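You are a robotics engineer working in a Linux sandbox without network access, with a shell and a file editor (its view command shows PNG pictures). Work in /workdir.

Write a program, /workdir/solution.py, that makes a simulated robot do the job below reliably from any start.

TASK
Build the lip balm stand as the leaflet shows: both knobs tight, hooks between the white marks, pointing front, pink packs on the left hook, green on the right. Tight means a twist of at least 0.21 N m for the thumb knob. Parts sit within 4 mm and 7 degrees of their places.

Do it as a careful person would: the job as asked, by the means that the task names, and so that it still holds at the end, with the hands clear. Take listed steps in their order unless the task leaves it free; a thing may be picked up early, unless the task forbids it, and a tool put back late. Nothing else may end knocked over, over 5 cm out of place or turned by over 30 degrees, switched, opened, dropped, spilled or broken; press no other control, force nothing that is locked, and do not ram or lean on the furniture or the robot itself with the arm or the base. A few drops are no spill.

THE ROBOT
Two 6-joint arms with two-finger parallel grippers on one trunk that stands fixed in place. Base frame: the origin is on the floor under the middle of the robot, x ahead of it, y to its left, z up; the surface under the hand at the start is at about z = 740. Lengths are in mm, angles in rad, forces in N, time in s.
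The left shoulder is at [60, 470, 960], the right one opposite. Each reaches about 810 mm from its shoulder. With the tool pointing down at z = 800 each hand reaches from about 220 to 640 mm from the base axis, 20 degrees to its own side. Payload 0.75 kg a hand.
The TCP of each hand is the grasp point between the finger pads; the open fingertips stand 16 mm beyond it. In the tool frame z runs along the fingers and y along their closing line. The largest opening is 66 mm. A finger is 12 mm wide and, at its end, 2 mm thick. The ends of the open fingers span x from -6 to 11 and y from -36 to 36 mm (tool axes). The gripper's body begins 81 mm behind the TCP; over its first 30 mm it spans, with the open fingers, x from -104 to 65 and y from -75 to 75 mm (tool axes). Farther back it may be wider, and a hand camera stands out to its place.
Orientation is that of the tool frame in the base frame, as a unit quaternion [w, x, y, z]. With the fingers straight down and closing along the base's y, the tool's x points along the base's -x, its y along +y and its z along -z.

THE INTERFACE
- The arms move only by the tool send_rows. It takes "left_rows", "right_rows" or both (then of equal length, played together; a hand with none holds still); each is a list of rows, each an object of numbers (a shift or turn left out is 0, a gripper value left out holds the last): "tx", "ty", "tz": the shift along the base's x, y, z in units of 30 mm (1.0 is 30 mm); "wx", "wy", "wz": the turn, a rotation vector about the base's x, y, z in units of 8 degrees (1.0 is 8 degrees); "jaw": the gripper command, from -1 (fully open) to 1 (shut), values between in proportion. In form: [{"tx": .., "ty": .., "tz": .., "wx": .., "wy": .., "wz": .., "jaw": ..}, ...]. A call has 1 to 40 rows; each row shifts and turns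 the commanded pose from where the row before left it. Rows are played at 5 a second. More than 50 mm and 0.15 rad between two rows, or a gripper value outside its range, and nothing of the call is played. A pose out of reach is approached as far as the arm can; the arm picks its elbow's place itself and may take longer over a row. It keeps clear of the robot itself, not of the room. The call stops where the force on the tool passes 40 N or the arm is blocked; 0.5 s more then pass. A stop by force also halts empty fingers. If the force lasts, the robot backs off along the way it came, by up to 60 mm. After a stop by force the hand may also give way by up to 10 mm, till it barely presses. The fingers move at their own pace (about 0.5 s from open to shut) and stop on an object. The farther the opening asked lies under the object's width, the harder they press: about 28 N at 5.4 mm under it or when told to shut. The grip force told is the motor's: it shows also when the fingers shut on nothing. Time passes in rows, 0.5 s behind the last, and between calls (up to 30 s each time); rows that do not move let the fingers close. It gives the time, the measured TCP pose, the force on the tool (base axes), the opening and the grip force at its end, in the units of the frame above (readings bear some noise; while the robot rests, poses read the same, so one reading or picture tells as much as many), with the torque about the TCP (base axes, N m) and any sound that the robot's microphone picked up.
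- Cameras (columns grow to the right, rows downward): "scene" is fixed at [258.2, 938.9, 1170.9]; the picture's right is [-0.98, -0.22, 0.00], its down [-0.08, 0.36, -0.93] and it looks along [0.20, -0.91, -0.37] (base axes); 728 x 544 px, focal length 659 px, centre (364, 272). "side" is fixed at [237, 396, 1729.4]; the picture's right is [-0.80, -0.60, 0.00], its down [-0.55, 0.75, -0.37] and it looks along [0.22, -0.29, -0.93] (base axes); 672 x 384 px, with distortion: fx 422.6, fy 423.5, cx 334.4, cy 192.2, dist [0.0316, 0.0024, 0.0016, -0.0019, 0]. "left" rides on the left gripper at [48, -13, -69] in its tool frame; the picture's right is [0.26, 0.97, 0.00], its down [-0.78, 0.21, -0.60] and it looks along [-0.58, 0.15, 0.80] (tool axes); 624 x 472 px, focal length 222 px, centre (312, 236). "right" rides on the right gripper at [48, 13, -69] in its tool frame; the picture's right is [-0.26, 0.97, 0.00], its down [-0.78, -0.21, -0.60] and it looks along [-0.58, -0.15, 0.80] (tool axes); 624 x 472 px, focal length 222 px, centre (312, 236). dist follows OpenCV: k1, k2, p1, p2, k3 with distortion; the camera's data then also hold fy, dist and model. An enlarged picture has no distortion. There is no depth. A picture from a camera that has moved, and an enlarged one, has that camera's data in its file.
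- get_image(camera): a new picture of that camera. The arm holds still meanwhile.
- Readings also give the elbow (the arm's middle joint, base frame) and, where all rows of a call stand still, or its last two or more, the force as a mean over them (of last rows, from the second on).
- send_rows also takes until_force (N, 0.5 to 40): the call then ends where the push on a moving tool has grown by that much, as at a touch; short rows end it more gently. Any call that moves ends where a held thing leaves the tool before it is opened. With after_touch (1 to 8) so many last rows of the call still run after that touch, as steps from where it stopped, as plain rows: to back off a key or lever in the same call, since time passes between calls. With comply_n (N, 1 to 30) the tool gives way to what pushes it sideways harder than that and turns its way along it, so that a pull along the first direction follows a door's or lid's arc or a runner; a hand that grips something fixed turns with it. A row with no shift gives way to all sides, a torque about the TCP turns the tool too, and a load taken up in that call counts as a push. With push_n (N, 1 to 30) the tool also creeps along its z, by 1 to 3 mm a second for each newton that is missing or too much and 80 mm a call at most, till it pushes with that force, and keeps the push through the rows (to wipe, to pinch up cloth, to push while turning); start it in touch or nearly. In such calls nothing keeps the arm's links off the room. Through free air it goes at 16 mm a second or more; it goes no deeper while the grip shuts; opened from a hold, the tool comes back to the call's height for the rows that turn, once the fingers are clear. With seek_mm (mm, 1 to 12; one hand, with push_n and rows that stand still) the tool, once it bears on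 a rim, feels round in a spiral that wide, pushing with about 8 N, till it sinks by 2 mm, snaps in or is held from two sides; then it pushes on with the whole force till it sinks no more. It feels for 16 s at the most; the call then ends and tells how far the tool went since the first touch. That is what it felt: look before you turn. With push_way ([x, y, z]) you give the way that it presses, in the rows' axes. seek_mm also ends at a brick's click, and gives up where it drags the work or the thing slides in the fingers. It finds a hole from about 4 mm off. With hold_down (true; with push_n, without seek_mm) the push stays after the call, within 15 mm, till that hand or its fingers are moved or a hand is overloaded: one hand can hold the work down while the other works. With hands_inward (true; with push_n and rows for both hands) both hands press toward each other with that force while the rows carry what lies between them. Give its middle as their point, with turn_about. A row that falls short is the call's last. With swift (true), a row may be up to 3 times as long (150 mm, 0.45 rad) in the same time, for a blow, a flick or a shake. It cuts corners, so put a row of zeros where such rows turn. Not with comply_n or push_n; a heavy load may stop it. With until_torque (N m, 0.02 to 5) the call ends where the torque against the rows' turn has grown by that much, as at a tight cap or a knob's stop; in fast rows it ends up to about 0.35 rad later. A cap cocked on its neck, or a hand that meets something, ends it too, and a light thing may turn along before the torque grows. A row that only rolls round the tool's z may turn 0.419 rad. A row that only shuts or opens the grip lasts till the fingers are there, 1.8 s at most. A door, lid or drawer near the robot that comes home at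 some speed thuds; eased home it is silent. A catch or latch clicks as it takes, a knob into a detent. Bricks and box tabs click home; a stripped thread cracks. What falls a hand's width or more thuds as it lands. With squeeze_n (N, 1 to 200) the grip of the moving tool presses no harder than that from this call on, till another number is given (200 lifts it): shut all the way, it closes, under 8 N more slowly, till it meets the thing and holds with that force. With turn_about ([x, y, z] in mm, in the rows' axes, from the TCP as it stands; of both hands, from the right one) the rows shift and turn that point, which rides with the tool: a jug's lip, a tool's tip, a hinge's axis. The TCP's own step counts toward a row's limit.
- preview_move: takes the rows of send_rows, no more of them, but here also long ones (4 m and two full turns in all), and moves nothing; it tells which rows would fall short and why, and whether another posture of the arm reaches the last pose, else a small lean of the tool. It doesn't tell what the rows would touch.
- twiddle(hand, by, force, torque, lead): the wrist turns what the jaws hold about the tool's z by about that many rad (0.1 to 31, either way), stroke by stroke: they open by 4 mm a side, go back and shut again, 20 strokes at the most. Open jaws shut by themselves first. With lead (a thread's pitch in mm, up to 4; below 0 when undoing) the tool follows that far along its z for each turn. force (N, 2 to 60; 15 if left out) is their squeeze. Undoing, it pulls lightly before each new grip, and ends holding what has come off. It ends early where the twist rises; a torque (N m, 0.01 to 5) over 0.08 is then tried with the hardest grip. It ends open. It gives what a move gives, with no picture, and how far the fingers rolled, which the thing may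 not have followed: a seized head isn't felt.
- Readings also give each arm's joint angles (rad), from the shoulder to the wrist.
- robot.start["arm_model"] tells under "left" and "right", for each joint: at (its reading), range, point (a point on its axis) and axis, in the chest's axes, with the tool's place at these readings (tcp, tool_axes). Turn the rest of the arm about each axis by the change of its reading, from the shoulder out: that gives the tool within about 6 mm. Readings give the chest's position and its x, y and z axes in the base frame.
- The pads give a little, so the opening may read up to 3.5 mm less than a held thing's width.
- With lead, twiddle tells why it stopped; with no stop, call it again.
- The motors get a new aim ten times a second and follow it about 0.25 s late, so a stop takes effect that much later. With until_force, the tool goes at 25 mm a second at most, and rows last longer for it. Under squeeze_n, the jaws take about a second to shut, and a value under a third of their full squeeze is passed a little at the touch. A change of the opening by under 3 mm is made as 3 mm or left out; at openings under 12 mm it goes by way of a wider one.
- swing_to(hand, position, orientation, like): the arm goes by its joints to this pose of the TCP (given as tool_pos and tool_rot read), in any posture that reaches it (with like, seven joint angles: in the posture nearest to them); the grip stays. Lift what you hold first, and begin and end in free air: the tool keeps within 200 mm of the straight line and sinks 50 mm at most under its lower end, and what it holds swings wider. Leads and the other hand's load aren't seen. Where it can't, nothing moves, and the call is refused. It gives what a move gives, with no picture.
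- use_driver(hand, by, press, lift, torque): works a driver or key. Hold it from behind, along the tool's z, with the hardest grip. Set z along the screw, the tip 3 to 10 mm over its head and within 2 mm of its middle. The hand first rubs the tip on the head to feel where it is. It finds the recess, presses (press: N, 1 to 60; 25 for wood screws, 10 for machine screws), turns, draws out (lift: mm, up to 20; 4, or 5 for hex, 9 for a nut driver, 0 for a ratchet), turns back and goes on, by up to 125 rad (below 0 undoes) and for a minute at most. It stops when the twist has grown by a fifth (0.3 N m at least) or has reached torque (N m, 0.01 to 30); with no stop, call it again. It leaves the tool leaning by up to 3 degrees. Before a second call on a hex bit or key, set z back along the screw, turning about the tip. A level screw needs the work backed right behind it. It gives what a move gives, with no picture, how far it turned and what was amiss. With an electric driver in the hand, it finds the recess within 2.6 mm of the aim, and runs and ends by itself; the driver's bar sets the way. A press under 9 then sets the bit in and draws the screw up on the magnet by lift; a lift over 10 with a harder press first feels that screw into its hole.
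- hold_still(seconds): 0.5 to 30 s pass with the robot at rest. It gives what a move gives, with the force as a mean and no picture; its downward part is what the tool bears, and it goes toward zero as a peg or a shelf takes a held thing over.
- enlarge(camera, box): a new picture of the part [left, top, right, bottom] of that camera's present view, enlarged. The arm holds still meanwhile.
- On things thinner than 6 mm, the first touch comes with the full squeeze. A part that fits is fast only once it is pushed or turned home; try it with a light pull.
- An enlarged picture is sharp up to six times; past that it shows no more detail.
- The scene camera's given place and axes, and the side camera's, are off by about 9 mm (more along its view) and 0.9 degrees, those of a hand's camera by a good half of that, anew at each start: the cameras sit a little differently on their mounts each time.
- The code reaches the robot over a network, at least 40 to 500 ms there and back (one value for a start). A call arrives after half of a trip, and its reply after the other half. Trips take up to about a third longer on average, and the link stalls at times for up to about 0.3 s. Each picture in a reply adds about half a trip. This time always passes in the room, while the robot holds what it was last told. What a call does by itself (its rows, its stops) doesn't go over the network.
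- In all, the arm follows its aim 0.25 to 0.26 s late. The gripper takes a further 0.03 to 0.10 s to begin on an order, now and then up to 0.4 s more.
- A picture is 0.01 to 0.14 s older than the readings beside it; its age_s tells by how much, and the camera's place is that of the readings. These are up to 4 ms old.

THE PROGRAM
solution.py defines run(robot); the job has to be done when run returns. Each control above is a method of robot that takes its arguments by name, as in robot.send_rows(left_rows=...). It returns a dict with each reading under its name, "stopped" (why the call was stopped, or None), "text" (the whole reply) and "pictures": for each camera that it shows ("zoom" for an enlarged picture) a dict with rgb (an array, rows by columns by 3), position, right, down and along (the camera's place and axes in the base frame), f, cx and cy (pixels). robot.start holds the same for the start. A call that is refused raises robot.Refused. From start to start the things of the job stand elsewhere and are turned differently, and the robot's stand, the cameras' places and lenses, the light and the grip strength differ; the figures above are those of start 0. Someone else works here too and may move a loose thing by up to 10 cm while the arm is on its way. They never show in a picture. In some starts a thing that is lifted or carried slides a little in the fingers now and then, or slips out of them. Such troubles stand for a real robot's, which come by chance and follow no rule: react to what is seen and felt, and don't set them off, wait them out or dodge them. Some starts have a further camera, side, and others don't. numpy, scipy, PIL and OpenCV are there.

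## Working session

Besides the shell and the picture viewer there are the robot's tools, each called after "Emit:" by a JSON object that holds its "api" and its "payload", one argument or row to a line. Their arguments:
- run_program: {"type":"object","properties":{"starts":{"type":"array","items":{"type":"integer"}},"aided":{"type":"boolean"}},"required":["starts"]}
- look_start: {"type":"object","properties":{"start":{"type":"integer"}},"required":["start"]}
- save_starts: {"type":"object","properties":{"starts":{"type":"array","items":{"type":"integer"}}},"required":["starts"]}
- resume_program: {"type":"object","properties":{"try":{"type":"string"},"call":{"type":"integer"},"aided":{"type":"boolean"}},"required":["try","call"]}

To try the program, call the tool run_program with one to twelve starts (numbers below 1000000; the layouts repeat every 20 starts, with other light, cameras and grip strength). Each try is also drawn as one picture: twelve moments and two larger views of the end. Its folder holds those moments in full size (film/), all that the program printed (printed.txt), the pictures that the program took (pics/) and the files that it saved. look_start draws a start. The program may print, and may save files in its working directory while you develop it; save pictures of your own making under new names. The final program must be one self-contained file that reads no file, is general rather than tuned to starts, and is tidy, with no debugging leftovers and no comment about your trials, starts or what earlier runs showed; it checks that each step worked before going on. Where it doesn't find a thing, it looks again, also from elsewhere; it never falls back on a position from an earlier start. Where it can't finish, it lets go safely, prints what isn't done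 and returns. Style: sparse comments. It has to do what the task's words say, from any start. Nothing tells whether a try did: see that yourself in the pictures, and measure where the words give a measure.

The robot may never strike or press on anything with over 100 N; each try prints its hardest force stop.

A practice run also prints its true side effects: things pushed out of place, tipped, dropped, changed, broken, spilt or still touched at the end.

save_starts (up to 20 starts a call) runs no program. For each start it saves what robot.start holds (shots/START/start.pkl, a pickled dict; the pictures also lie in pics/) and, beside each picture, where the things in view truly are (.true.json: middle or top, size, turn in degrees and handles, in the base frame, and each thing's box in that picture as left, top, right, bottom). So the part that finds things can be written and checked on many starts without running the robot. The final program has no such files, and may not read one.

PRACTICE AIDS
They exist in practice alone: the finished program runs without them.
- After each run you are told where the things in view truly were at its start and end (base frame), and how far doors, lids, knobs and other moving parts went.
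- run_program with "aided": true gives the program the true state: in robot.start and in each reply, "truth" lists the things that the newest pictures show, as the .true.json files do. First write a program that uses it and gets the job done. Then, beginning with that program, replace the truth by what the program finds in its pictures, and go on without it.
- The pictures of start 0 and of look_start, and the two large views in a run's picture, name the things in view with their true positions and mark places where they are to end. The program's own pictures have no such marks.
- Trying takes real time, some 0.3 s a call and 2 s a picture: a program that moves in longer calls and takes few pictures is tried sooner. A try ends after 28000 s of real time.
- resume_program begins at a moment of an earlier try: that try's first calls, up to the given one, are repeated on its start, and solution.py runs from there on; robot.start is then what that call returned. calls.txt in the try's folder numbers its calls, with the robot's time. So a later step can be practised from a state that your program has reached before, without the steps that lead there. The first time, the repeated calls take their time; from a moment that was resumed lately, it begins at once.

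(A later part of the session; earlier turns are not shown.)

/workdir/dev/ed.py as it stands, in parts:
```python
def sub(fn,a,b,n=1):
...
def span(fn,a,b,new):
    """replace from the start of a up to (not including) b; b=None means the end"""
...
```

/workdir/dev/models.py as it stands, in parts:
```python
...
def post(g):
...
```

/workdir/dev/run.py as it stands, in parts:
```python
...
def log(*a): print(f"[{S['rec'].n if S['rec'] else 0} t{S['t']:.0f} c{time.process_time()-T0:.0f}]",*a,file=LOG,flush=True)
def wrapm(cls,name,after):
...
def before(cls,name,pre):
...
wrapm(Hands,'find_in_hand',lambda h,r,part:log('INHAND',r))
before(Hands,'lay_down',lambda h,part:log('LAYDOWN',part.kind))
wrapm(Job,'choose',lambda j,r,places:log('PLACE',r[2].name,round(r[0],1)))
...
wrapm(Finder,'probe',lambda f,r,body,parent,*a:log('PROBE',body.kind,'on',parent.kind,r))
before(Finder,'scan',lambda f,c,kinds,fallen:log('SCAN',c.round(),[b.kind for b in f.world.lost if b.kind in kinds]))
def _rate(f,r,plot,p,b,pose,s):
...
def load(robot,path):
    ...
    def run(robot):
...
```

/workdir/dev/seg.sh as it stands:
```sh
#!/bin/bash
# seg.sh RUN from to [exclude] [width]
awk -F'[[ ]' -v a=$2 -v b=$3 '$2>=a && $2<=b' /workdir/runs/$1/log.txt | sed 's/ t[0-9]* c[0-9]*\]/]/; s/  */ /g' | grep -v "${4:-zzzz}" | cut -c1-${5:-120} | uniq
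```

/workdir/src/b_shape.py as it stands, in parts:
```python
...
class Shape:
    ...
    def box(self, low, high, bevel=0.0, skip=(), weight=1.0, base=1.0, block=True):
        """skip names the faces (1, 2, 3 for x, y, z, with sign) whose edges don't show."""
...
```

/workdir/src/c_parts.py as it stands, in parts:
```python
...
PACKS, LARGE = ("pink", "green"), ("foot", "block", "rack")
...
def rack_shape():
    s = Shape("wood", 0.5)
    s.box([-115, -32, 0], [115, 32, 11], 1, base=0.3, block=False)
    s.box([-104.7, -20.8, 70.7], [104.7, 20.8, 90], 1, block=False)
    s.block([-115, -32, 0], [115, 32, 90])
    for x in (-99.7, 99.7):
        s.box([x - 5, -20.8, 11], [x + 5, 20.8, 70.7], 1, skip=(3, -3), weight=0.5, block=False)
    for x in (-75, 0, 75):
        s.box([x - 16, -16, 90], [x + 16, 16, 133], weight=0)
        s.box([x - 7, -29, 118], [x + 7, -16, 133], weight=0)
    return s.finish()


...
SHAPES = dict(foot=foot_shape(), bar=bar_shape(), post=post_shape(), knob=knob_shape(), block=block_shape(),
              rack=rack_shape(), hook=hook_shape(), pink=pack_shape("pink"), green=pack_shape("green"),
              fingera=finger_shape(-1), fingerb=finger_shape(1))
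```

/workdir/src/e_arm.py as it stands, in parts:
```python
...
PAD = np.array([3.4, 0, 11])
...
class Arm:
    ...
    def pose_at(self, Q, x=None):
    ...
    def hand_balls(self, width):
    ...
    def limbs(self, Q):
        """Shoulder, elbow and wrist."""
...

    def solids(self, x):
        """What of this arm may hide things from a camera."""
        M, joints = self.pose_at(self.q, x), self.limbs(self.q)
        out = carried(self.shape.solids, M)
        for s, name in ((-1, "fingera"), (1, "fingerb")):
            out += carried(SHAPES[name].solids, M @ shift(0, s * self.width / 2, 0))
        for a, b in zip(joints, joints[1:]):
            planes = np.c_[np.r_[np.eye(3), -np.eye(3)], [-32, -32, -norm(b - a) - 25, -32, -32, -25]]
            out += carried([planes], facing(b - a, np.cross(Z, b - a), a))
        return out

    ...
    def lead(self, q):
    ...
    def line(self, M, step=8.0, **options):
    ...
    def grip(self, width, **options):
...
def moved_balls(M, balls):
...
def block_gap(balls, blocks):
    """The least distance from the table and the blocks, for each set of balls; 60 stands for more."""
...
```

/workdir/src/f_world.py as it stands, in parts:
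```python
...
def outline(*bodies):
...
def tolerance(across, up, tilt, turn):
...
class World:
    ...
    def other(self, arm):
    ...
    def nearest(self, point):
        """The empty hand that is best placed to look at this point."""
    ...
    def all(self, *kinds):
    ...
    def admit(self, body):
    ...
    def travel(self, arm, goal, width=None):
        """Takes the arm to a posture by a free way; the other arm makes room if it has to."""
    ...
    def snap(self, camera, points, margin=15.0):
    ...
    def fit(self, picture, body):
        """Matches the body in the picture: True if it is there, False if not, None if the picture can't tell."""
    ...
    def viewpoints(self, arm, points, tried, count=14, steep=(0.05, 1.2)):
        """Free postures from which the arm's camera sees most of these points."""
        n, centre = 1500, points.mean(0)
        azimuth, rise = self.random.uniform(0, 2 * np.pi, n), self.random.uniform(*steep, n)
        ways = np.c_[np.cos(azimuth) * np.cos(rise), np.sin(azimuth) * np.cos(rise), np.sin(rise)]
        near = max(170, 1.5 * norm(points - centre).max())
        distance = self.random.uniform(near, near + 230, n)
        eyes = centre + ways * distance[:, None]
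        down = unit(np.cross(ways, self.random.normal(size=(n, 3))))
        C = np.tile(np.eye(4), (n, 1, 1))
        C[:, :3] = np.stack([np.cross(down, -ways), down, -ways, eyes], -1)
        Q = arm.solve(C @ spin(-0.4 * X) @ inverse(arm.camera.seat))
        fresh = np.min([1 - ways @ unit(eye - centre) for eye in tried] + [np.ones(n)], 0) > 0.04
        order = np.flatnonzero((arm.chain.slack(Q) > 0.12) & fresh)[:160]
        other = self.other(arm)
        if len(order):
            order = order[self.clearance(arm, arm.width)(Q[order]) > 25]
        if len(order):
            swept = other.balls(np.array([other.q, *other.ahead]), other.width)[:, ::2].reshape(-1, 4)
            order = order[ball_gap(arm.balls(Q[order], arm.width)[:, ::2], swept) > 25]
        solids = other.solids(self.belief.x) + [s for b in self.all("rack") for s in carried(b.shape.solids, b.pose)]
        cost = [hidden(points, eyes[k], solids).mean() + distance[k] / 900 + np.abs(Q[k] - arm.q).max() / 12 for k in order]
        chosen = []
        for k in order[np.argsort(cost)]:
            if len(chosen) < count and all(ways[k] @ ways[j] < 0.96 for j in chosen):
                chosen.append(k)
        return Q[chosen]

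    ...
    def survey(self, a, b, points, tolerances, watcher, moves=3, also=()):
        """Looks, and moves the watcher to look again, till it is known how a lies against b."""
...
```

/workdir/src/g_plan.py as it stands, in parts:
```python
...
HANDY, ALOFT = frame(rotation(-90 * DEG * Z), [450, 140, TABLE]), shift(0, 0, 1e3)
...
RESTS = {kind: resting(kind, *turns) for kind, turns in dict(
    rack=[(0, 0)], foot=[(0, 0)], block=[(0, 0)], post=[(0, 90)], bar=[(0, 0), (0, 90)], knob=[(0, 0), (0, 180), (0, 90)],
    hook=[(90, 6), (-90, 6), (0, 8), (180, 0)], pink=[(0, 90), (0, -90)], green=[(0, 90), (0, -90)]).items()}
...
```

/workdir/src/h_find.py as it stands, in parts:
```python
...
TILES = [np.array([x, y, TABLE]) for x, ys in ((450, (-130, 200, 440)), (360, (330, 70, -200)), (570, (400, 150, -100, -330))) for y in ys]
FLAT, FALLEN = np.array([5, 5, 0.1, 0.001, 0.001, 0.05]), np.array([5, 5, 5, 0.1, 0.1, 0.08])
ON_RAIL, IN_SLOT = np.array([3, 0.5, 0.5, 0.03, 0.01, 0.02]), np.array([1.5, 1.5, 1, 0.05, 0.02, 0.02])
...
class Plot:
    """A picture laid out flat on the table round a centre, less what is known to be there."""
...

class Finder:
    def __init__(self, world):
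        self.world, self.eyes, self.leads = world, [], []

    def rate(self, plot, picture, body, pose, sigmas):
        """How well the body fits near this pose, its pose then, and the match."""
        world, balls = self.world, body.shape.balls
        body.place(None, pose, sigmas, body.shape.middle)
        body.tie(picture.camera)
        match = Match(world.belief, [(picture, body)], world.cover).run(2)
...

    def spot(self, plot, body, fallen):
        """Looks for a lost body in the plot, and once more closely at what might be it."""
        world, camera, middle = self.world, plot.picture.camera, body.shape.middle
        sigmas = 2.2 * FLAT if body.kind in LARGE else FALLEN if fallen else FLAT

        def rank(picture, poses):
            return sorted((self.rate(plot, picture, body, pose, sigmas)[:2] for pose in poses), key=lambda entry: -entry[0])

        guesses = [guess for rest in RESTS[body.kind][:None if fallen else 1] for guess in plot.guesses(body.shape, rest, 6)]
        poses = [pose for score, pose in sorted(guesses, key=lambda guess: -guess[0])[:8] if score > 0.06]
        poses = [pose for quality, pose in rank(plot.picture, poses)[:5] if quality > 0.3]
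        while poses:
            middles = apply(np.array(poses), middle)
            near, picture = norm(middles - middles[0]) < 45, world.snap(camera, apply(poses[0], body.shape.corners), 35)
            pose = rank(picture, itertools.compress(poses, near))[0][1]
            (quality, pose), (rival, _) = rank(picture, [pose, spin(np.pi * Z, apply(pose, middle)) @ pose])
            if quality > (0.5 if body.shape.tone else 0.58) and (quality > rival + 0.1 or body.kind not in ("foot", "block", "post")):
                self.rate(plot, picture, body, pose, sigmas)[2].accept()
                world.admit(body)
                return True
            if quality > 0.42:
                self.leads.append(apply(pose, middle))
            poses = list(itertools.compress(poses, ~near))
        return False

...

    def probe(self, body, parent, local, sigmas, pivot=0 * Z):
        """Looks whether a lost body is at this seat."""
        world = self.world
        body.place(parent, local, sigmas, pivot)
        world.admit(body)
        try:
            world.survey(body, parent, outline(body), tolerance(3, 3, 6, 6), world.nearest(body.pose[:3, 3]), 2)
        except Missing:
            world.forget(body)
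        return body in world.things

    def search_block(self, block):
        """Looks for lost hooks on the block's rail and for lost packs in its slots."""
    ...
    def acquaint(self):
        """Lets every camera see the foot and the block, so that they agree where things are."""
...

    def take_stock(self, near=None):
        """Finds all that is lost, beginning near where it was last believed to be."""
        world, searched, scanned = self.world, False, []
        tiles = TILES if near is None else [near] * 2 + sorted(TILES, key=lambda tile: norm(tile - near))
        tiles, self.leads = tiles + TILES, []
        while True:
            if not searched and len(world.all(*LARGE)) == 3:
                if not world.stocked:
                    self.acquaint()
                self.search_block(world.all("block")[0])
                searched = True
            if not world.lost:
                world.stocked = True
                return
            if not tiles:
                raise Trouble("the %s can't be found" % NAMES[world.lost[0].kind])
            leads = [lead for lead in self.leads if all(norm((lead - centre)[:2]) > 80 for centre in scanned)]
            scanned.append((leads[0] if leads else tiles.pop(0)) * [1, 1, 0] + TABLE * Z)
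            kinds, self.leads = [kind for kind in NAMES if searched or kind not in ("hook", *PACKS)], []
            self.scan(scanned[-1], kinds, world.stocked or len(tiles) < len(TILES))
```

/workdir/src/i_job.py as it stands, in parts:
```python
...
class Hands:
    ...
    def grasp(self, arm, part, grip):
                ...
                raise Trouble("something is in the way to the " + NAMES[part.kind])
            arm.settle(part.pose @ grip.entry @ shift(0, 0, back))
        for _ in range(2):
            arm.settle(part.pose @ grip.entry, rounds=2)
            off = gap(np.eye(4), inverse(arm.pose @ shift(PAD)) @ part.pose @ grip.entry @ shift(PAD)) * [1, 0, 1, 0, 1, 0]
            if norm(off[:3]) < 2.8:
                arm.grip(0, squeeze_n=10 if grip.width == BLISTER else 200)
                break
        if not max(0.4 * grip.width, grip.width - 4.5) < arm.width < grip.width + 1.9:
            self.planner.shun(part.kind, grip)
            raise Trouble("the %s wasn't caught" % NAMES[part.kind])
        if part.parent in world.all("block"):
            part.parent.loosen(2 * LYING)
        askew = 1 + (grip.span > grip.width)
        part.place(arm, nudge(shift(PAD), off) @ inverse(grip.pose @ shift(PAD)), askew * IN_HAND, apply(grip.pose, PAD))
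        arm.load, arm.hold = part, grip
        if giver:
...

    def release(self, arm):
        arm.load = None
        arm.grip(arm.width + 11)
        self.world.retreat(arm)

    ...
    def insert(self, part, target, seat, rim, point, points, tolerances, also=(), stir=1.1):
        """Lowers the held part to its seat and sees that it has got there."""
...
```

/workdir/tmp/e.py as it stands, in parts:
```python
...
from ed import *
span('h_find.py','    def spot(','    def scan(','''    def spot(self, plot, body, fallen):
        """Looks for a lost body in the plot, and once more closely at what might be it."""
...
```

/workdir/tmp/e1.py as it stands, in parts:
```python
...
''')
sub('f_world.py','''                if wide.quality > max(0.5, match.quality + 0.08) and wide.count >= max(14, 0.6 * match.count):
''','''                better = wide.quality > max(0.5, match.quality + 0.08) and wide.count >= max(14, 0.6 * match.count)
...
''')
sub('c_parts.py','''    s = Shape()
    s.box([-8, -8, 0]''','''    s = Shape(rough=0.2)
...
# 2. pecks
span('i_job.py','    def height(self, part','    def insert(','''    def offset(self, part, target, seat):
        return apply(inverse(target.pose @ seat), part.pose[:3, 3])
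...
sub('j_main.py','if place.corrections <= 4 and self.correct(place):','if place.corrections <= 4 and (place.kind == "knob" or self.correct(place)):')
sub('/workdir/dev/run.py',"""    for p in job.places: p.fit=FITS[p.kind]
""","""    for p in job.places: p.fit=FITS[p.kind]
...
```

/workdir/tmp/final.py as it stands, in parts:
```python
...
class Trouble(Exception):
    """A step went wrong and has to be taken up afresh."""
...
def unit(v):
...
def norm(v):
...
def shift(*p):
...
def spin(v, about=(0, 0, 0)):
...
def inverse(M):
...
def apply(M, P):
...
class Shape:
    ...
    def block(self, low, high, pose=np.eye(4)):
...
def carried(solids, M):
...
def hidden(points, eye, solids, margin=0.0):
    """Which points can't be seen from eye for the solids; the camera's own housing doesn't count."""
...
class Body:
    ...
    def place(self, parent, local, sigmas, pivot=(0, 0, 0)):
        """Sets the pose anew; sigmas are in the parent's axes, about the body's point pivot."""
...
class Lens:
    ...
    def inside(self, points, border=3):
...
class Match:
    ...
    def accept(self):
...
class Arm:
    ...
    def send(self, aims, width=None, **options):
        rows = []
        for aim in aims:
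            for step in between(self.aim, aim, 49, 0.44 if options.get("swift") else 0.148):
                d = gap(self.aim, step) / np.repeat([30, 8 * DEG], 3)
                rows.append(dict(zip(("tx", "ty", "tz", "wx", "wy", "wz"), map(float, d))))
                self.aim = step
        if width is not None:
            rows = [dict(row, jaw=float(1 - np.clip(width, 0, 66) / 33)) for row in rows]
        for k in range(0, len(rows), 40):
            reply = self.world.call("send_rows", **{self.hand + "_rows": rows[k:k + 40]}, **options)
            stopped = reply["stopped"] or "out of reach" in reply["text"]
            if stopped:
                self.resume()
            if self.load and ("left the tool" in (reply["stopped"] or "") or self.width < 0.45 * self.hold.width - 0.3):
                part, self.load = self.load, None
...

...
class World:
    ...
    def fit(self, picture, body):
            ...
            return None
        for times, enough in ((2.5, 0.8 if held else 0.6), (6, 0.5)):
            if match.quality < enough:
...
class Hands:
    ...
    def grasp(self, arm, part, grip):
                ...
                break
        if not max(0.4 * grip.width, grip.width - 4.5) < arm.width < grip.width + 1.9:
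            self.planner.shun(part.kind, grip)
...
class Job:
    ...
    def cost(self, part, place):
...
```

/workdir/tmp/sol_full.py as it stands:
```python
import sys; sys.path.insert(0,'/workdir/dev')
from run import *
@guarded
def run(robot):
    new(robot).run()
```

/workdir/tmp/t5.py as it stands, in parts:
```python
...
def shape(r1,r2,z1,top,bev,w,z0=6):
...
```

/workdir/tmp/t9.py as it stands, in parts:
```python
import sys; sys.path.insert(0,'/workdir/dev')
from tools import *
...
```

```bash
cd /workdir; cat > tmp/e2.py <<'EOF'
import sys; sys.path.insert(0,'/workdir/dev')
from ed import *
sub('c_parts.py','''    s.box([-115, -32, 0], [115, 32, 11], 1, base=0.3, block=False)
    s.box([-104.7, -20.8, 70.7], [104.7, 20.8, 90], 1, block=False)
    s.block([-115, -32, 0], [115, 32, 90])
''','''    s.box([-115, -32, 0], [115, 32, 11], 1, base=0.3)
    s.box([-104.7, -20.8, 70.7], [104.7, 20.8, 90], 1, block=False)
    s.block([-104.7, -20.8, 0], [104.7, 20.8, 90])
''')
sub('c_parts.py','s.box([x - 7, -29, 118], [x + 7, -16, 133], weight=0)','s.box([x - 7, -29, 118], [x + 7, 29, 133], weight=0)')
sub('e_arm.py','''    def solids(self, x):
        """What of this arm may hide things from a camera."""
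        M, joints = self.pose_at(self.q, x), self.limbs(self.q)
        out = carried(self.shape.solids, M)
        for s, name in ((-1, "fingera"), (1, "fingerb")):
            out += carried(SHAPES[name].solids, M @ shift(0, s * self.width / 2, 0))
''','''    def finger_solids(self):
        return [solid for s, name in ((-1, "fingera"), (1, "fingerb"))
                for solid in carried(SHAPES[name].solids, shift(0, s * self.width / 2, 0))]

    def solids(self, x):
        """What of this arm may hide things from a camera."""
        out, joints = carried(self.shape.solids + self.finger_solids(), self.pose_at(self.q, x)), self.limbs(self.q)
''')
span('f_world.py','        cost = [hidden(points, eyes[k]','        for k in order[np.argsort(cost)]','''        fingers, cost, chosen = carried(arm.finger_solids(), inverse(arm.camera.seat)), [], []
        for k in order:
            seen = apply(spin(0.4 * X) @ inverse(C[k]), points)
            unseen = hidden(points, eyes[k], solids) | hidden(seen, 0 * Z, fingers) | ~arm.camera.lens.inside(seen)
            cost.append(1.5 * unseen.mean() + distance[k] / 900 + np.abs(Q[k] - arm.q).max() / 12)
''')
sub('h_find.py','self.world, self.eyes, self.leads = world, [], []','self.world, self.eyes, self.leads = world, [], []')
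span('h_find.py','    def spot(self','    def probe(','''    def spot(self, plot, body, late):
        """Looks for a lost body in the plot, and once more closely at what might be it. A large one has to be seen twice."""
        world, camera, middle = self.world, plot.picture.camera, body.shape.middle
        sigmas = 2.2 * FLAT if body.kind in LARGE else FALLEN if late or body.kind in ("hook", *PACKS) else FLAT

        def rank(picture, poses):
            return sorted((self.rate(plot, picture, body, pose, sigmas)[:2] for pose in poses), key=lambda entry: -entry[0])

        rests = RESTS[body.kind][:None if late or world.stocked else 1]
        guesses = sorted((guess for rest in rests for guess in plot.guesses(body.shape, rest, 6)), key=lambda guess: -guess[0])
        poses = [pose for score, pose in guesses[:8] if score > 0.06]
        poses = [pose for quality, pose in rank(plot.picture, poses)[:5] if quality > 0.3]
        while poses:
            middles = apply(np.array(poses), middle)
            near, picture = norm(middles - middles[0]) < 45, world.snap(camera, apply(poses[0], body.shape.corners), 35)
            pose = rank(picture, itertools.compress(poses, near))[0][1]
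            (quality, pose), (rival, _) = rank(picture, [pose, spin(np.pi * Z, apply(pose, middle)) @ pose])
            clear = quality > (0.5 if body.shape.tone else 0.58)
            clear &= quality > rival + 0.1 or body.kind not in ("foot", "block", "post")
            if clear and (body.kind not in LARGE or any(lead.bears_out(body, pose) for lead in self.leads)):
                self.rate(plot, picture, body, pose, sigmas)[2].accept()
                world.admit(body)
                return True
            if quality > 0.42:
                self.leads.append(Lead(body.kind, pose, apply(pose, middle) * [1, 1, 0] + TABLE * Z, clear))
            if clear:
                break
            poses = list(itertools.compress(poses, ~near))
        return False

    def scan(self, centre, kinds, late):
        """Looks down on the table round centre for lost things of these kinds."""
        world, points = self.world, centre + PATCH
        arm = world.nearest(centre)
        views = world.viewpoints(arm, points, self.eyes[-12:], 1, steep=(1.05, 1.55))
        if not len(views):
            return
        world.travel(arm, views[0], 66)
        picture, plot, failed = world.snap(arm.camera, points, 100), None, []
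        self.eyes.append(arm.camera.pose[:3, 3])
        for body in world.all(*LARGE):
            world.fit(picture, body)
        for body in sorted(world.lost, key=lambda body: list(NAMES).index(body.kind)):
            if body.kind in kinds and body.kind not in failed and (body.kind != "rack" or world.all("block")):
                plot = plot or Plot(world, picture, centre)
                if self.spot(plot, body, late):
                    plot = None
                else:
                    failed.append(body.kind)

    def sweep(self, kinds, near, also=()):
        """Scans the table twice over, beginning near a point and following leads, till nothing of these kinds is lost."""
        tiles = [near * [1, 1, 0] + TABLE * Z] + sorted(TILES, key=lambda tile: norm(tile - near))
        tiles, scanned, self.leads = tiles * 2, [], []
        while lost := [body.kind for body in self.world.lost if body.kind in kinds]:
            leads = [lead.centre for lead in sorted(self.leads, key=lambda lead: not lead.clear) if lead.kind in lost
                     and sum(norm(lead.centre - centre) < 70 for centre in scanned) < (4 if lead.clear else 1)]
            if not leads and not tiles:
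                raise Trouble("the %s can't be found" % NAMES[lost[0]])
            scanned.append(leads[0] if leads else tiles.pop(0))
            self.scan(scanned[-1], (*kinds, *also), len(tiles) <= len(TILES))

''')
span('h_find.py','    def take_stock(',None,'''    def take_stock(self, near=None):
        """Finds all that is lost, beginning near where it was last believed to be."""
        world = self.world
        self.sweep(LARGE, TILES[0] if near is None else near, ("knob", "bar"))
        if not world.stocked:
            self.acquaint()
        self.search_block(world.all("block")[0])
        self.sweep(NAMES, outline(*world.all("foot", "rack")).mean(0) if near is None else near)
        world.stocked = True
''')
sub('h_find.py','''FLAT, FALLEN =''','''PATCH = np.array(list(itertools.product((-150, -50, 50, 150), (-150, -50, 50, 150), [0])))
FLAT, FALLEN =''')
sub('h_find.py','''class Finder:
''','''class Lead(namedtuple("Lead", "kind pose centre clear")):
    """A place where a lost thing has been glimpsed or clearly seen."""

    def bears_out(self, body, pose):
        along = self.pose[:3, 0] @ pose[:3, 0]
        near = norm(apply(pose, body.shape.middle)[:2] - self.centre[:2]) < 35
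        return self.clear and self.kind == body.kind and near and (abs(along) if self.kind == "rack" else along) > 0.98


class Finder:
''')
# rolled grip that stays askew
sub('i_job.py','''        if not max(0.4 * grip.width''','''        if grip.span > grip.width and grip.width + 1 < arm.width < grip.span + 2:
            self.draw_out(arm, part)
            raise Trouble("the %s had to be drawn into the open first" % NAMES[part.kind])
        if not max(0.4 * grip.width''')
sub('i_job.py','''    def release(self, arm):''','''    def draw_out(self, arm, post):
        """Slides a post that has stayed askew between the fingers toward the side that the hand leans to."""
        way, start = unit(np.cross(post.pose[:3, 2], Z)), arm.pose
        moves = np.array([shift(-np.sign(way @ start[:3, 2]) * way * far + 2 * Z) for far in range(15, 51, 5)])
        blocks = [(ALOFT @ pose, half) for pose, half in self.world.blocks([post])]
        balls = np.r_[moved_balls(post.pose, post.shape.balls), moved_balls(start, arm.hand_balls(arm.width + 11))]
        move = moves[np.argmax(np.minimum(block_gap(moved_balls(ALOFT @ moves, balls), blocks), 15) + np.arange(len(moves)) / 10)]
        arm.line(move @ start, 4)
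        post.place(None, shift(gap(start, arm.pose)[:3] * [1, 1, 0]) @ post.pose, FLAT, apply(inverse(post.pose) @ start, PAD))
        self.release(arm)
        self.world.survey(post, arm, outline(post), tolerance(1.5, 1.5, 2, 2), self.world.other(arm), 1)

    def release(self, arm):''')
sub('/workdir/dev/run.py',"lambda f,c,kinds,fallen:log('SCAN'","lambda f,c,kinds,late:log('SCAN'")
sub('/workdir/dev/run.py',"before(Hands,'lay_down'","wrapm(Hands,'draw_out',lambda h,r,arm,post:log('DRAWN',post.pose[:3,3].round()))\nbefore(Hands,'lay_down'")
EOF
python3 tmp/e2.py; grep -n "TROUBLE\|NOTSEEN\|CORRECT\|MISFIT" runs/030_start9/log.txt | cut -c1-120; dev/seg.sh 030_start9 640 700 "settle" 130 | head -50
```

```text
266:[92 t163 c26] MISFIT left post [-0.0 -0.1 -0.1 | 0.1 -0.1 0.0]
321:[132 t235 c30] MISFIT right post [-0.0 0.0 -0.6 | -0.1 0.0 -0.8]
363:[162 t294 c33] MISFIT cross bar [-0.3 -0.2 0.2 | -0.8 -0.1 -0.1]
803:[620 t1094 c66] MISFIT left hook [-0.2 0.0 0.1 | 1.2 0.1 -0.2]
919:[680 t1203 c76] MISFIT right hook [0.6 -0.0 0.1 | 1.3 0.3 0.1]
967:[711 t1261 c82] MISFIT rear green pack [-0.7 -1.1 0.7 | -2.7 -1.2 -0.5]
1033:[757 t1366 c88] MISFIT rear pink pack [0.7 1.2 0.5 | -2.5 1.2 -0.0]
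1066:[780 t1408 c90] TROUBLE the green pack wasn't caught | grasp < fetch < mount < advance
1088:[798 t1449 c92] TROUBLE the green pack wasn't caught | grasp < fetch < mount < advance
1105:[807 t1476 c94]   NOTSEEN green pic 214
1111:[811 t1483 c94]   NOTSEEN green pic 215
1181:[853 t1557 c99] MISFIT front green pack [0.5 -0.6 0.5 | -3.0 -0.1 0.6]
1194:[865 t1578 c100] TROUBLE the pink pack wasn't caught | grasp < fetch < mount < advance
1275:[920 t1687 c107] MISFIT front pink pack [0.0 -1.3 0.7 | -2.9 0.3 0.5]
1280:[921 t1687 c107] MISFIT left hook [-0.2 -0.1 0.2 | 1.6 -0.4 0.1]
1286:[923 t1687 c108] MISFIT right hook [0.8 0.2 -0.0 | 1.3 0.6 -0.1]
1292:[924 t1687 c108] MISFIT rear pink pack [1.0 1.2 0.5 | -3.3 1.3 0.3]
1298:[925 t1687 c109] MISFIT rear green pack [-0.7 -2.3 0.3 | -2.8 -1.3 -1.2]
1304:[926 t1687 c109] MISFIT front pink pack [1.1 -1.1 0.6 | -3.2 -0.2 0.6]
1310:[927 t1687 c109] MISFIT front green pack [0.5 -0.7 0.5 | -2.8 0.5 1.2]
[641] grip left 0 -> 11.8
[642] grip right 14.4 -> 14.4
[644] pic153 left x2.5 hook q0.75 n222 z0.8 d[-0.2 0.9 -0.4 | 1.8 -0.1 0.1]
[644] pic153 left x2.5 hook q0.59 n179 z2.4 d[0.4 1.2 3.6 | -5.9 2.4 -0.7]
[644] survey hook sigma [0.8 0.1 0.3 | 0.3 0.5 0.5] abs[-3.4 -4.4 1.5]
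[644] plan hook 1.0 left at[-0. 0. -0.] z[ 0.2 -0. -1. ] y[ 0. -1. 0.]
[645] travel left [ 435. 212. 1019.] err [0.0 0.8 -0.9 | -0.1 -0.1 -0.0]
[646] pic154 scene x5.8 bar q0.76 n122 z2.2 d[1.3 -0.1 0.2 | -0.1 0.0 0.3]
[646] pic154 scene x5.8 hook q0.74 n282 z2.4 d[-0.2 -0.8 5.5 | 0.8 0.0 0.4]
[646] pic154 scene x5.8 hook q0.72 n274 z1.4 d[-0.3 -1.1 7.0 | 1.0 0.1 0.5]
[647] pic155 left x1.4 bar q0.57 n128 z2.2 d[-0.4 0.3 -0.5 | -0.1 -0.0 0.2]
[647] pic155 left x1.4 bar q0.65 n127 z0.9 d[-0.4 0.2 -0.2 | -0.6 0.9 0.7]
[647] pic155 left x1.4 hook q0.62 n122 z4.7 d[0.8 -2.9 -1.3 | -7.2 -0.7 -1.0]
[647] pic155 left x1.4 hook q0.68 n142 z1.0 d[1.2 -4.7 -1.8 | 1.4 1.1 0.2]
[648] pic156 right x5.9 bar q0.77 n239 z1.1 d[0.1 -0.8 0.0 | -0.1 -0.0 -0.1]
[648] pic156 right x5.9 hook q0.42 n68 z1.5 d[0.3 0.3 0.0 | 1.4 -0.9 -3.3]
[648] pic156 right x5.9 hook q0.72 n70 z1.8 d[0.9 -2.0 0.6 | -0.6 0.8 6.8]
[649] travel right [ 271. 146. 1068.] err [-1.4 0.3 0.4 | -0.1 0.2 0.0]
[650] pic157 right x3.2 bar q0.78 n229 z0.6 d[-0.3 0.2 0.2 | -0.0 -0.1 0.0]
[650] pic157 right x3.2 hook q0.58 n102 z0.9 d[-0.3 0.3 0.6 | -0.6 -0.1 -0.1]
[650] pic157 right x3.2 hook q0.49 n99 z0.6 d[-0.2 -1.2 -2.0 | 0.9 1.7 -0.7]
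[650] survey hook sigma [0.2 0.2 0.5 | 0.6 0.3 0.2] abs[ 0.4 -7.7 -2.8] rel[-1.1 -1. -2.9]
[651] pic158 scene x6.0 bar q0.78 n118 z0.7 d[0.0 0.0 -0.0 | -0.0 0.0 -0.0]
[651] pic158 scene x6.0 hook q0.69 n280 z5.0 d[-0.4 -3.0 -0.8 | -1.1 -0.1 1.4]
[651] pic158 scene x6.0 hook q0.75 n277 z1.5 d[-0.4 -3.1 -1.0 | -0.7 -0.7 1.4]
[651] survey hook sigma [0.1 0.3 0.6 | 0.5 0.3 0.2] abs[ 1.7 -7.5 0.3] rel[ 0.2 -0.9 0.3]
[655] pic159 left x1.7 bar q0.60 n138 z1.9 d[-0.3 -0.2 -0.4 | 0.0 -0.0 -0.0]
[655] pic159 left x1.7 bar q0.80 n143 z2.4 d[0.3 -0.1 -0.6 | -0.8 3.2 1.2]
[655] pic159 left x1.7 hook q0.50 n173 z0.9 d[-0.1 -0.3 0.6 | -0.2 -0.3 -0.2]
[655] pic159 left x1.7 hook q0.74 n178 z1.6 d[0.6 -1.0 1.2 | 0.2 0.9 -1.1]
[656] pic160 right x4.5 bar q0.79 n238 z2.6 d[0.5 0.0 -0.3 | -1.1 0.4 -0.1]
[656] pic160 right x4.5 hook q0.72 n141 z3.9 d[-0.1 -0.7 -1.2 | -0.2 0.6 -0.1]
[656] pic160 right x4.5 hook q0.74 n141 z0.5 d[-0.1 -0.8 -1.2 | 0.0 1.0 -0.2]
[656] survey hook sigma [0.2 0.1 0.2 | 0.4 0.4 0.1] abs[ 0.8 -6.9 0.4] rel[-0.6 -0.4 -0.2]
[659] pic161 left x1.7 bar q0.57 n148 z0.7 d[-0.1 -0.1 -0.0 | 0.0 -0.1 -0.1]
[659] pic161 left x1.7 bar q0.79 n142 z2.7 d[0.7 0.1 -0.3 | -0.6 3.6 1.4]
[659] pic161 left x1.7 hook q0.64 n181 z1.8 d[-0.0 -0.1 0.2 | 0.2 0.1 -0.0]
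[659] pic161 left x1.7 hook q0.68 n142 z2.3 d[-0.8 3.7 3.2 | -19.6 -3.8 -1.6]
[659] survey hook sigma [0.2 0.2 0.6 | 0.5 0.6 0.2] abs[ 0.8 -6.6 0.3] rel[-1. -0.6 -0.8]
[662] sink True [0.4 -0.1 7.8 | -0.3 -1.0 -0.1]
[663] pic162 left x1.5 bar q0.56 n152 z1.3 d[0.5 0.1 0.3 | 0.0 -0.7 -0.3]
[663] pic162 left x1.5 bar q0.80 n148 z3.1 d[1.5 0.2 1.5 | -2.3 4.0 1.6]
[663] pic162 left x1.5 hook q0.60 n153 z3.4 d[-0.3 -1.5 3.1 | 2.5 0.4 -0.0]
[663] pic162 left x1.5 hook q0.65 n151 z1.4 d[0.0 -1.4 4.7 | -0.4 0.1 -0.9]
[664] pic163 right x4.2 bar q0.45 n206 z2.4 d[0.4 0.7 -0.6 | -0.5 0.0 -0.0]
[664] pic163 right x4.2 bar q0.58 n220 z3.7 d[0.5 1.4 -1.5 | -5.6 0.5 -0.3]
[664] pic163 right x4.2 hook q0.70 n102 z3.4 d[0.2 0.4 0.3 | -0.2 1.5 -0.5]
[664] pic163 right x4.2 hook q0.70 n106 z2.0 d[0.2 -0.0 -0.9 | -1.6 2.9 -1.1]
[665] pic164 scene x5.4 bar q0.67 n94 z3.1 d[-0.1 -0.5 -0.1 | 1.0 1.1 -4.3]
[665] pic164 scene x5.4 hook q0.57 n170 z3.5 d[1.2 -0.4 0.0 | 0.1 0.1 -0.4]
```

```bash
cd /workdir; dev/seg.sh 030_start9 758 812 "settle" 130 | head -64; dev/seg.sh 030_start9 854 866 "settle" 130
```

```text
[758] travel right [316. -92. 901.] err [-0.9 -1.0 0.2 | -0.1 0.0 -0.1]
[759] pic198 right x2.8 green q0.67 n171 z3.0 d[1.1 1.3 0.6 | 0.2 0.8 0.1]
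[759] survey green sigma [0.2 0.3 0.5 | 0.4 0.2 0.2] abs[-2. -4.6 0.3]
[761] pic199 right x2.3 green q0.76 n177 z1.5 d[0.3 0.2 0.0 | 0.1 0.1 0.0]
[761] survey green sigma [0.2 0.2 0.5 | 0.3 0.1 0.2] abs[-2.2 -4.5 0.3]
[766] grip right 0 -> 1.1
[768] pic200 right x2.4 green q0.68 n194 z3.2 d[-4.6 -2.7 -4.3 | 5.0 -4.7 -1.8]
[768] pic200 right x2.4 green q0.71 n199 z0.3 d[-0.5 -0.5 -0.3 | 0.2 -0.4 -0.4]
[769] pic201 scene x5.6 green q0.74 n190 z2.6 d[1.0 3.7 -4.8 | -6.4 -0.0 -0.9]
[769] pic201 scene x5.6 green q0.71 n191 z2.4 d[-0.4 1.3 -10.9 | -12.2 -0.3 0.4]
[769] survey green sigma [0.2 0.5 0.5 | 0.5 0.2 0.2] abs[-2.8 -4.8 -0.1]
[769] plan green 4.5 right at[-16. 0. 104.] z[ 0.3 -0. -1. ] y[-0. -1. 0.] -> at[20. 0. 28.] z[-1. 0. -0.3] y[0. 1. 0.] H[386. 12.
[770] travel right [285. -28. 998.] err [-0.8 1.5 0.4 | 0.1 -0.1 -0.1]
[771] pic202 right x2.4 green q0.62 n199 z1.4 d[-0.0 1.1 -2.0 | 0.3 -0.3 -0.1]
[771] pic202 right x2.4 green q0.62 n201 z0.6 d[-0.1 0.9 -2.0 | 0.1 -0.2 -0.1]
[771] survey green sigma [1.0 0.6 0.7 | 0.3 0.5 0.3] abs[-3.7 -6.2 0.6]
[772] travel left [ 367. 50. 1035.] err [-1.6 -0.8 0.8 | 0.1 -0.2 -0.0]
[773] pic203 left x2.0 green q0.81 n213 z1.7 d[-0.4 0.6 -0.1 | 0.1 -0.4 0.0]
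[774] pic204 scene x6.0 green q0.92 n283 z4.3 d[-2.7 1.0 0.7 | 0.1 0.4 -0.3]
[774] survey green sigma [0.4 0.3 0.5 | 0.1 0.2 0.2] abs[-1.2 -5.6 -0.2]
[776] pic205 left x1.7 green q0.87 n195 z0.9 d[0.0 -0.1 -0.1 | 0.0 0.0 -0.1]
[776] survey green sigma [0.4 0.3 0.5 | 0.1 0.1 0.2] abs[-1.5 -4.7 0.3]
[780] grip left 0 -> 0.8
[780] TROUBLE the green pack wasn't caught | grasp < fetch < mount < advance
[781] grip left 14 -> 14.1
[782] PLACE front green pack 4.7
[782] plan green 4.7 right at[-17. 0. 105.] z[ 0.3 -0. -1. ] y[-0. -1. 0.] -> at[16. 0. 87.] z[-1. 0. -0.] y[0. 1. 0.] H[ 447. -63
[784] travel right [ 426. -131. 1163.] err [-1.0 -3.0 8.5 | 0.1 -0.8 -0.1]
[785] pic206 right x2.4 green q0.73 n196 z0.3 d[0.1 -0.1 -0.4 | 0.4 0.0 -0.0]
[785] pic206 right x2.4 green q0.72 n198 z0.2 d[0.1 0.1 -0.9 | 0.4 0.0 -0.0]
[785] survey green sigma [0.4 0.4 0.7 | 0.1 0.3 0.3] abs[-2.9 -6.3 -0. ]
[787] travel left [ 353. -77. 1126.] err [0.8 -0.4 0.7 | -0.3 -0.5 0.7]
[788] pic207 left x2.2 green q0.71 n202 z2.6 d[0.4 0.4 0.0 | -0.1 -0.0 -0.6]
[788] pic207 left x2.2 green q0.92 n198 z3.7 d[1.3 3.7 1.7 | 3.6 3.8 2.3]
[789] pic208 scene x6.0 green q0.84 n284 z5.9 d[0.6 -2.4 0.7 | -1.0 -4.1 -2.6]
[790] pic209 right x1.9 green q0.73 n160 z1.9 d[0.1 0.2 -0.7 | 0.1 0.2 -0.2]
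[790] pic209 right x1.9 green q0.72 n160 z0.6 d[0.1 0.7 -2.3 | 0.3 0.2 -0.3]
[790] survey green sigma [0.6 0.5 0.7 | 0.2 0.2 0.2] abs[-2.1 -6.7 -0.1]
[793] pic210 left x2.0 green q0.70 n201 z2.1 d[0.3 0.0 -0.2 | 0.1 -0.2 -0.1]
[793] pic210 left x2.0 green q0.76 n203 z0.7 d[0.2 -0.3 0.3 | -0.1 -0.7 -0.4]
[793] survey green sigma [0.5 0.3 0.2 | 0.2 0.1 0.1] abs[-2.1 -7. -0.1]
[798] grip left 0 -> 0.8
[798] TROUBLE the green pack wasn't caught | grasp < fetch < mount < advance
[799] grip left 14 -> 14.1
[800] PLACE front green pack 4.9
[800] plan green 4.9 right at[-17. 0. 104.] z[ 0.3 -0. -1. ] y[-0. -1. 0.] -> at[20. 0. 28.] z[-1. 0. -0.3] y[ 0. -1. 0.] H[ 358. 
[802] travel right [ 332. -146. 1110.] err [-0.2 -0.9 -2.3 | -0.4 0.5 -0.1]
[803] pic211 right x2.4 green q0.79 n198 z0.2 d[-0.0 0.0 -0.2 | -0.0 -0.0 -0.1]
[803] pic211 right x2.4 green q0.79 n197 z0.1 d[-0.0 0.1 -0.3 | -0.0 -0.0 -0.1]
[803] survey green sigma [0.5 0.9 0.2 | 0.2 0.2 0.4] abs[-2.8 -5.5 0.7]
[804] travel left [ 277. -40. 1103.] err [-0.5 1.3 1.1 | -0.2 0.4 0.0]
[805] pic212 left x2.2 green q0.64 n198 z1.2 d[-0.7 0.2 -0.3 | 0.1 -0.1 0.1]
[805] pic212 left x2.2 green q0.89 n206 z3.4 d[0.9 2.4 -1.9 | -0.8 3.2 1.1]
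[806] pic213 right x2.3 green q0.49 n165 z3.1 d[0.9 -4.3 9.2 | 1.2 -0.7 -0.0]
[806] pic213 right x2.3 green q0.53 n175 z2.0 d[1.2 0.1 1.8 | 2.2 -1.6 0.3]
[806] pic213 right x2.3 green q0.92 n137 z2.6 d[-1.3 15.8 0.7 | -8.4 -4.8 1.6]
[807] pic214 scene x6.0 green q0.30 n243 z4.2 d[8.2 6.2 -5.4 | 0.9 -6.8 -2.8]
[807] pic214 scene x6.0 green q0.33 n243 z4.0 d[10.6 2.6 -12.8 | 3.5 -16.8 -1.7]
[807] pic214 scene x6.0 green q0.49 n243 z2.3 d[11.9 -1.6 -0.8 | -2.2 -3.8 4.1]
[807] NOTSEEN green pic 214
[807] survey green sigma [9.4 5.2 2.9 | 2.5 0.3 8.4] abs[ 5.5 -16.1 -2.5]
[811] pic215 left x1.9 green q0.25 n196 z2.4 d[-0.9 0.7 -5.4 | 6.4 0.8 1.0]
[811] pic215 left x1.9 green q0.27 n191 z1.2 d[-1.9 3.8 -0.9 | 6.5 2.6 1.2]
[811] pic215 left x1.9 green q0.43 n202 z2.1 d[0.1 12.0 -7.4 | 16.3 -1.3 3.7]
[854] travel right [311. -6. 883.] err [-0.1 -0.4 -0.8 | 0.2 -0.2 0.0]
[855] pic232 right x2.6 pink q0.68 n190 z2.3 d[0.2 0.0 -0.3 | -0.1 0.5 0.2]
[855] survey pink sigma [0.2 0.3 0.6 | 0.4 0.2 0.2] abs[-0.3 -3.5 0.8]
[859] pic233 right x2.1 pink q0.67 n199 z2.6 d[0.5 -0.8 -0.4 | 0.2 0.2 0.0]
[859] survey pink sigma [0.2 0.3 0.6 | 0.3 0.1 0.2] abs[-0.5 -4. 0.9]
[865] grip right 0 -> 0.8
[865] TROUBLE the pink pack wasn't caught | grasp < fetch < mount < advance
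[866] grip right 14 -> 14.1
```

```bash
cd /workdir; export OMP_NUM_THREADS=1; grep -h "grip .* 0 -> [01]\.[0-9]*$" runs/*/log.txt | awk '{print $NF}' | sort -n | uniq -c | tr '\n' ' '; cat > tmp/t10.py <<'EOF'
import sys,glob; sys.path.insert(0,'/workdir/dev')
from tools import *
np.set_printoptions(linewidth=200,suppress=True,precision=2)
for run in sys.argv[1:]:
    n=len(glob.glob(f'/workdir/runs/{run}/dbg/*.pkl')); D=[[],[]]
    for k in range(25,n):
        d=pickle.load(open(f'/workdir/runs/{run}/dbg/{k+1}.pkl','rb')); w=d['world']
        for i,a in enumerate(w.arms): D[i].append(np.r_[w.belief.x[a.play]*1000,(w.belief.x[a.offsets]+w.belief.x[a.play])*1000,a.sag(a.q)*1000,a.sense,a.q])
    for i in (0,1):
        A=np.array(D[i]); keep=np.r_[np.abs(np.diff(A[:,24:],axis=0)).max(1)>0.2,True]; A=A[keep]
        c=lambda u,v:np.array([np.corrcoef(A[:,u+j],A[:,v+j]+1e-9*np.arange(len(A)))[0,1] for j in range(6)])
        print(run,i,len(A),'play sd',A[:,:6].std(0),'tot sd',A[:,6:12].std(0),'r_sag',c(6,12)[1:5],'r_sense',c(0,18),'r_q',c(6,24))
EOF
python3 tmp/t10.py 030_start7 030_start9 030_start14 028_start0 028_start3 028_start5
```

```text
      3 0.8       8 1.0      18 1.1       5 1.2      12 1.3       1 1.4 030_start7 0 34 play sd [0.29 0.37 0.41 0.8  0.76 0.99] tot sd [0.75 1.   1.46 1.28 1.71 1.24] r_sag [-0.09 -0.26 -0.59  0.37] r_sense [ 0.24 -0.12  0.01  0.05 -0.21 -0.05] r_q [ 0.41  0.25  0.03 -0.38  0.17 -0.42]
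030_start7 1 20 play sd [0.28 0.3  0.42 0.44 1.11 0.73] tot sd [1.13 0.98 1.51 0.84 1.51 2.28] r_sag [-0.05  0.08  0.05  0.35] r_sense [ 0.24  0.03 -0.03 -0.21  0.05  0.17] r_q [-0.23  0.01 -0.06  0.11  0.15 -0.14]
030_start9 0 43 play sd [0.23 0.29 0.37 0.84 0.77 0.56] tot sd [0.63 0.54 1.89 1.47 1.25 1.71] r_sag [ 0.28 -0.09 -0.38 -0.08] r_sense [-0.06  0.17 -0.02  0.15 -0.18  0.06] r_q [-0.49 -0.28  0.01 -0.3   0.04  0.34]
030_start9 1 33 play sd [0.24 0.22 0.37 0.7  0.69 0.76] tot sd [0.86 0.94 2.32 0.96 2.89 1.84] r_sag [-0.1   0.12 -0.14 -0.23] r_sense [-0.07  0.03 -0.05 -0.14  0.34 -0.04] r_q [-0.16  0.16  0.12 -0.07 -0.03  0.53]
030_start14 0 32 play sd [0.28 0.24 0.31 0.7  0.94 0.52] tot sd [0.45 1.93 1.36 0.92 1.38 0.58] r_sag [ 0.16 -0.42 -0.19  0.32] r_sense [-0.   -0.18  0.03 -0.03  0.01  0.03] r_q [-0.02 -0.05 -0.   -0.2   0.11  0.15]
030_start14 1 26 play sd [0.34 0.36 0.44 0.62 1.02 0.6 ] tot sd [0.67 2.32 1.47 0.78 1.42 0.81] r_sag [-0.05  0.26  0.05 -0.06] r_sense [ 0.03 -0.24  0.23 -0.02 -0.06  0.02] r_q [0.04 0.01 0.24 0.19 0.33 0.65]
028_start0 0 46 play sd [0.28 0.3  0.43 0.74 0.67 0.59] tot sd [0.66 0.82 1.   0.94 1.17 0.86] r_sag [ 0.04 -0.33 -0.01  0.4 ] r_sense [ 0.17 -0.18 -0.09 -0.13 -0.06  0.25] r_q [ 0.36 -0.14 -0.05 -0.02 -0.17 -0.05]
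028_start0 1 32 play sd [0.64 0.56 0.42 0.82 1.22 0.81] tot sd [1.55 1.67 1.06 1.33 1.87 1.5 ] r_sag [-0.05  0.05  0.07 -0.3 ] r_sense [ 0.18  0.05  0.23 -0.27 -0.2  -0.01] r_q [-0.07  0.06  0.13  0.07 -0.22  0.01]
028_start3 0 43 play sd [0.34 0.24 0.48 0.56 0.64 0.56] tot sd [0.61 0.76 1.02 0.7  0.86 0.84] r_sag [-0.28 -0.06 -0.4   0.01] r_sense [-0.01  0.06  0.19  0.24  0.05 -0.05] r_q [ 0.39  0.34  0.43 -0.47 -0.01 -0.3 ]
028_start3 1 43 play sd [0.28 0.25 0.41 0.6  0.9  0.72] tot sd [0.55 1.64 1.99 0.72 1.02 1.23] r_sag [ 0.05 -0.1   0.12  0.25] r_sense [ 0.08  0.15  0.41 -0.06  0.09 -0.22] r_q [ 0.07 -0.02  0.    0.12  0.2   0.23]
028_start5 0 47 play sd [0.38 0.41 0.48 0.81 0.64 0.87] tot sd [0.68 0.9  1.02 1.05 1.31 1.08] r_sag [-0.07  0.04 -0.05  0.07] r_sense [ 0.14  0.1   0.16 -0.21  0.1   0.3 ] r_q [ 0.06  0.03 -0.17  0.08  0.19  0.04]
028_start5 1 35 play sd [0.29 0.26 0.48 0.95 0.75 0.69] tot sd [0.61 0.89 1.28 1.01 1.13 1.17] r_sag [-0.23  0.27  0.1  -0.2 ] r_sense [-0.22 -0.16  0.4   0.13  0.17  0.09] r_q [-0.4   0.2   0.3  -0.03 -0.06 -0.06]
```

```bash
cd /workdir; python3 dev/show.py 030_start9 206 207 211 212 213 214
```

```text
(no output)
```

View /workdir/tmp/a.png

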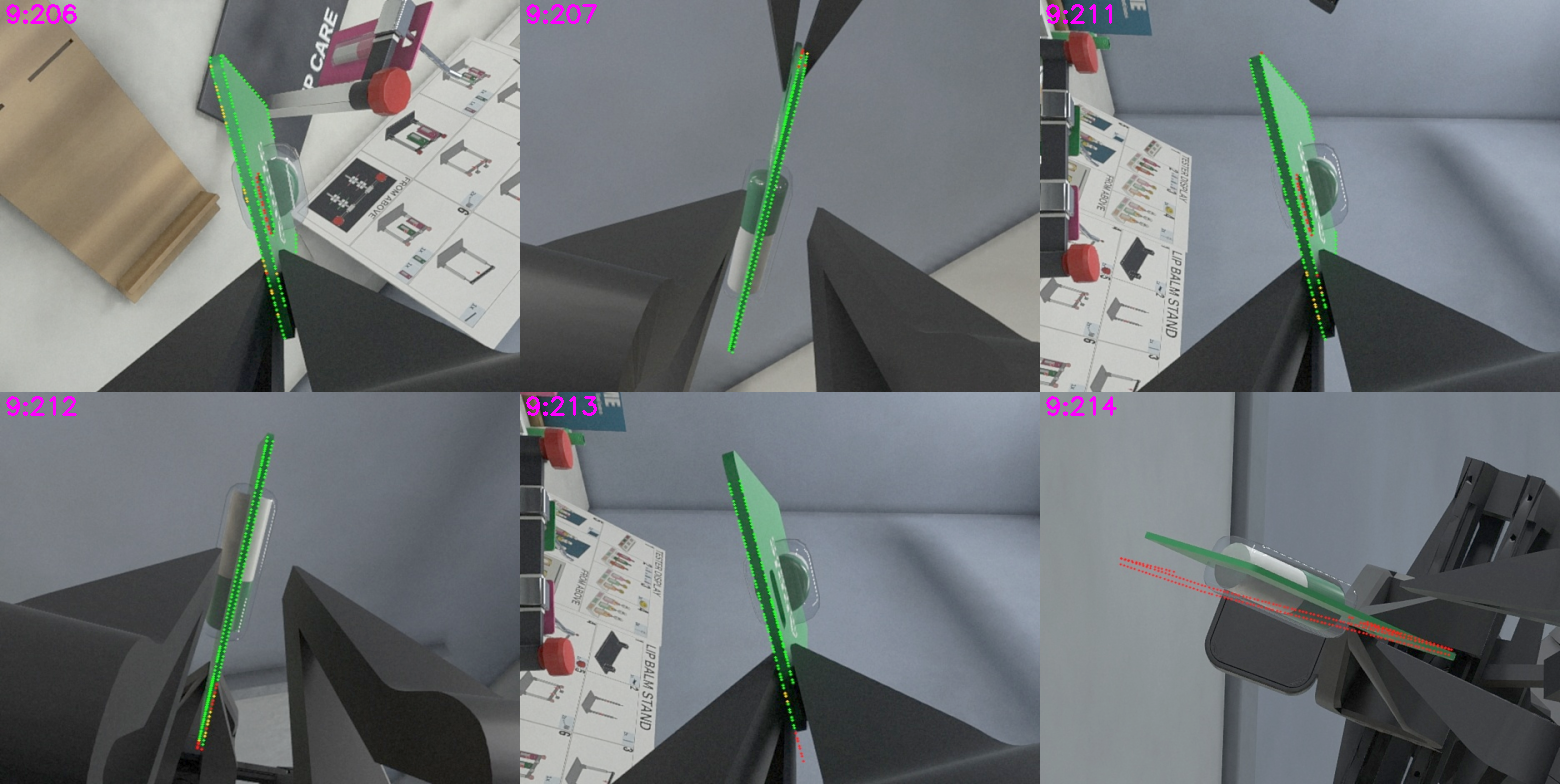

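```bash
cd /workdir; cat > tmp/e3.py <<'EOF'
import sys; sys.path.insert(0,'/workdir/dev')
from ed import *
sub('f_world.py','for times, enough in ((2.5, 0.8 if held else 0.6), (6, 0.5)):','''# A long thing that has slid along itself still fits fairly well.
        for times, enough in ((2.5, 0.8 if held and body.kind in ("post", "bar") else 0.56), (6, 0.45)):''')
sub('i_job.py','max(0.4 * grip.width, grip.width - 4.5)','max(0.22 * grip.width, grip.width - 4.5)')
sub('e_arm.py','self.width < 0.45 * self.hold.width - 0.3','self.width < 0.45 * self.hold.width - 0.5')
EOF
python3 tmp/e3.py; python3 dev/build.py tmp/final.py; cat tmp/sol_full.py | sed 's/    new(robot).run()/    S["until"]=2; import j_main; j_main.ATTEMPTS=3; new(robot).run()/' > solution.py; cat solution.py
```

```text
tmp/final.py 2472 lines; longest 155
import sys; sys.path.insert(0,'/workdir/dev')
from run import *
@guarded
def run(robot):
    S["until"]=2; import j_main; j_main.ATTEMPTS=3; new(robot).run()
```

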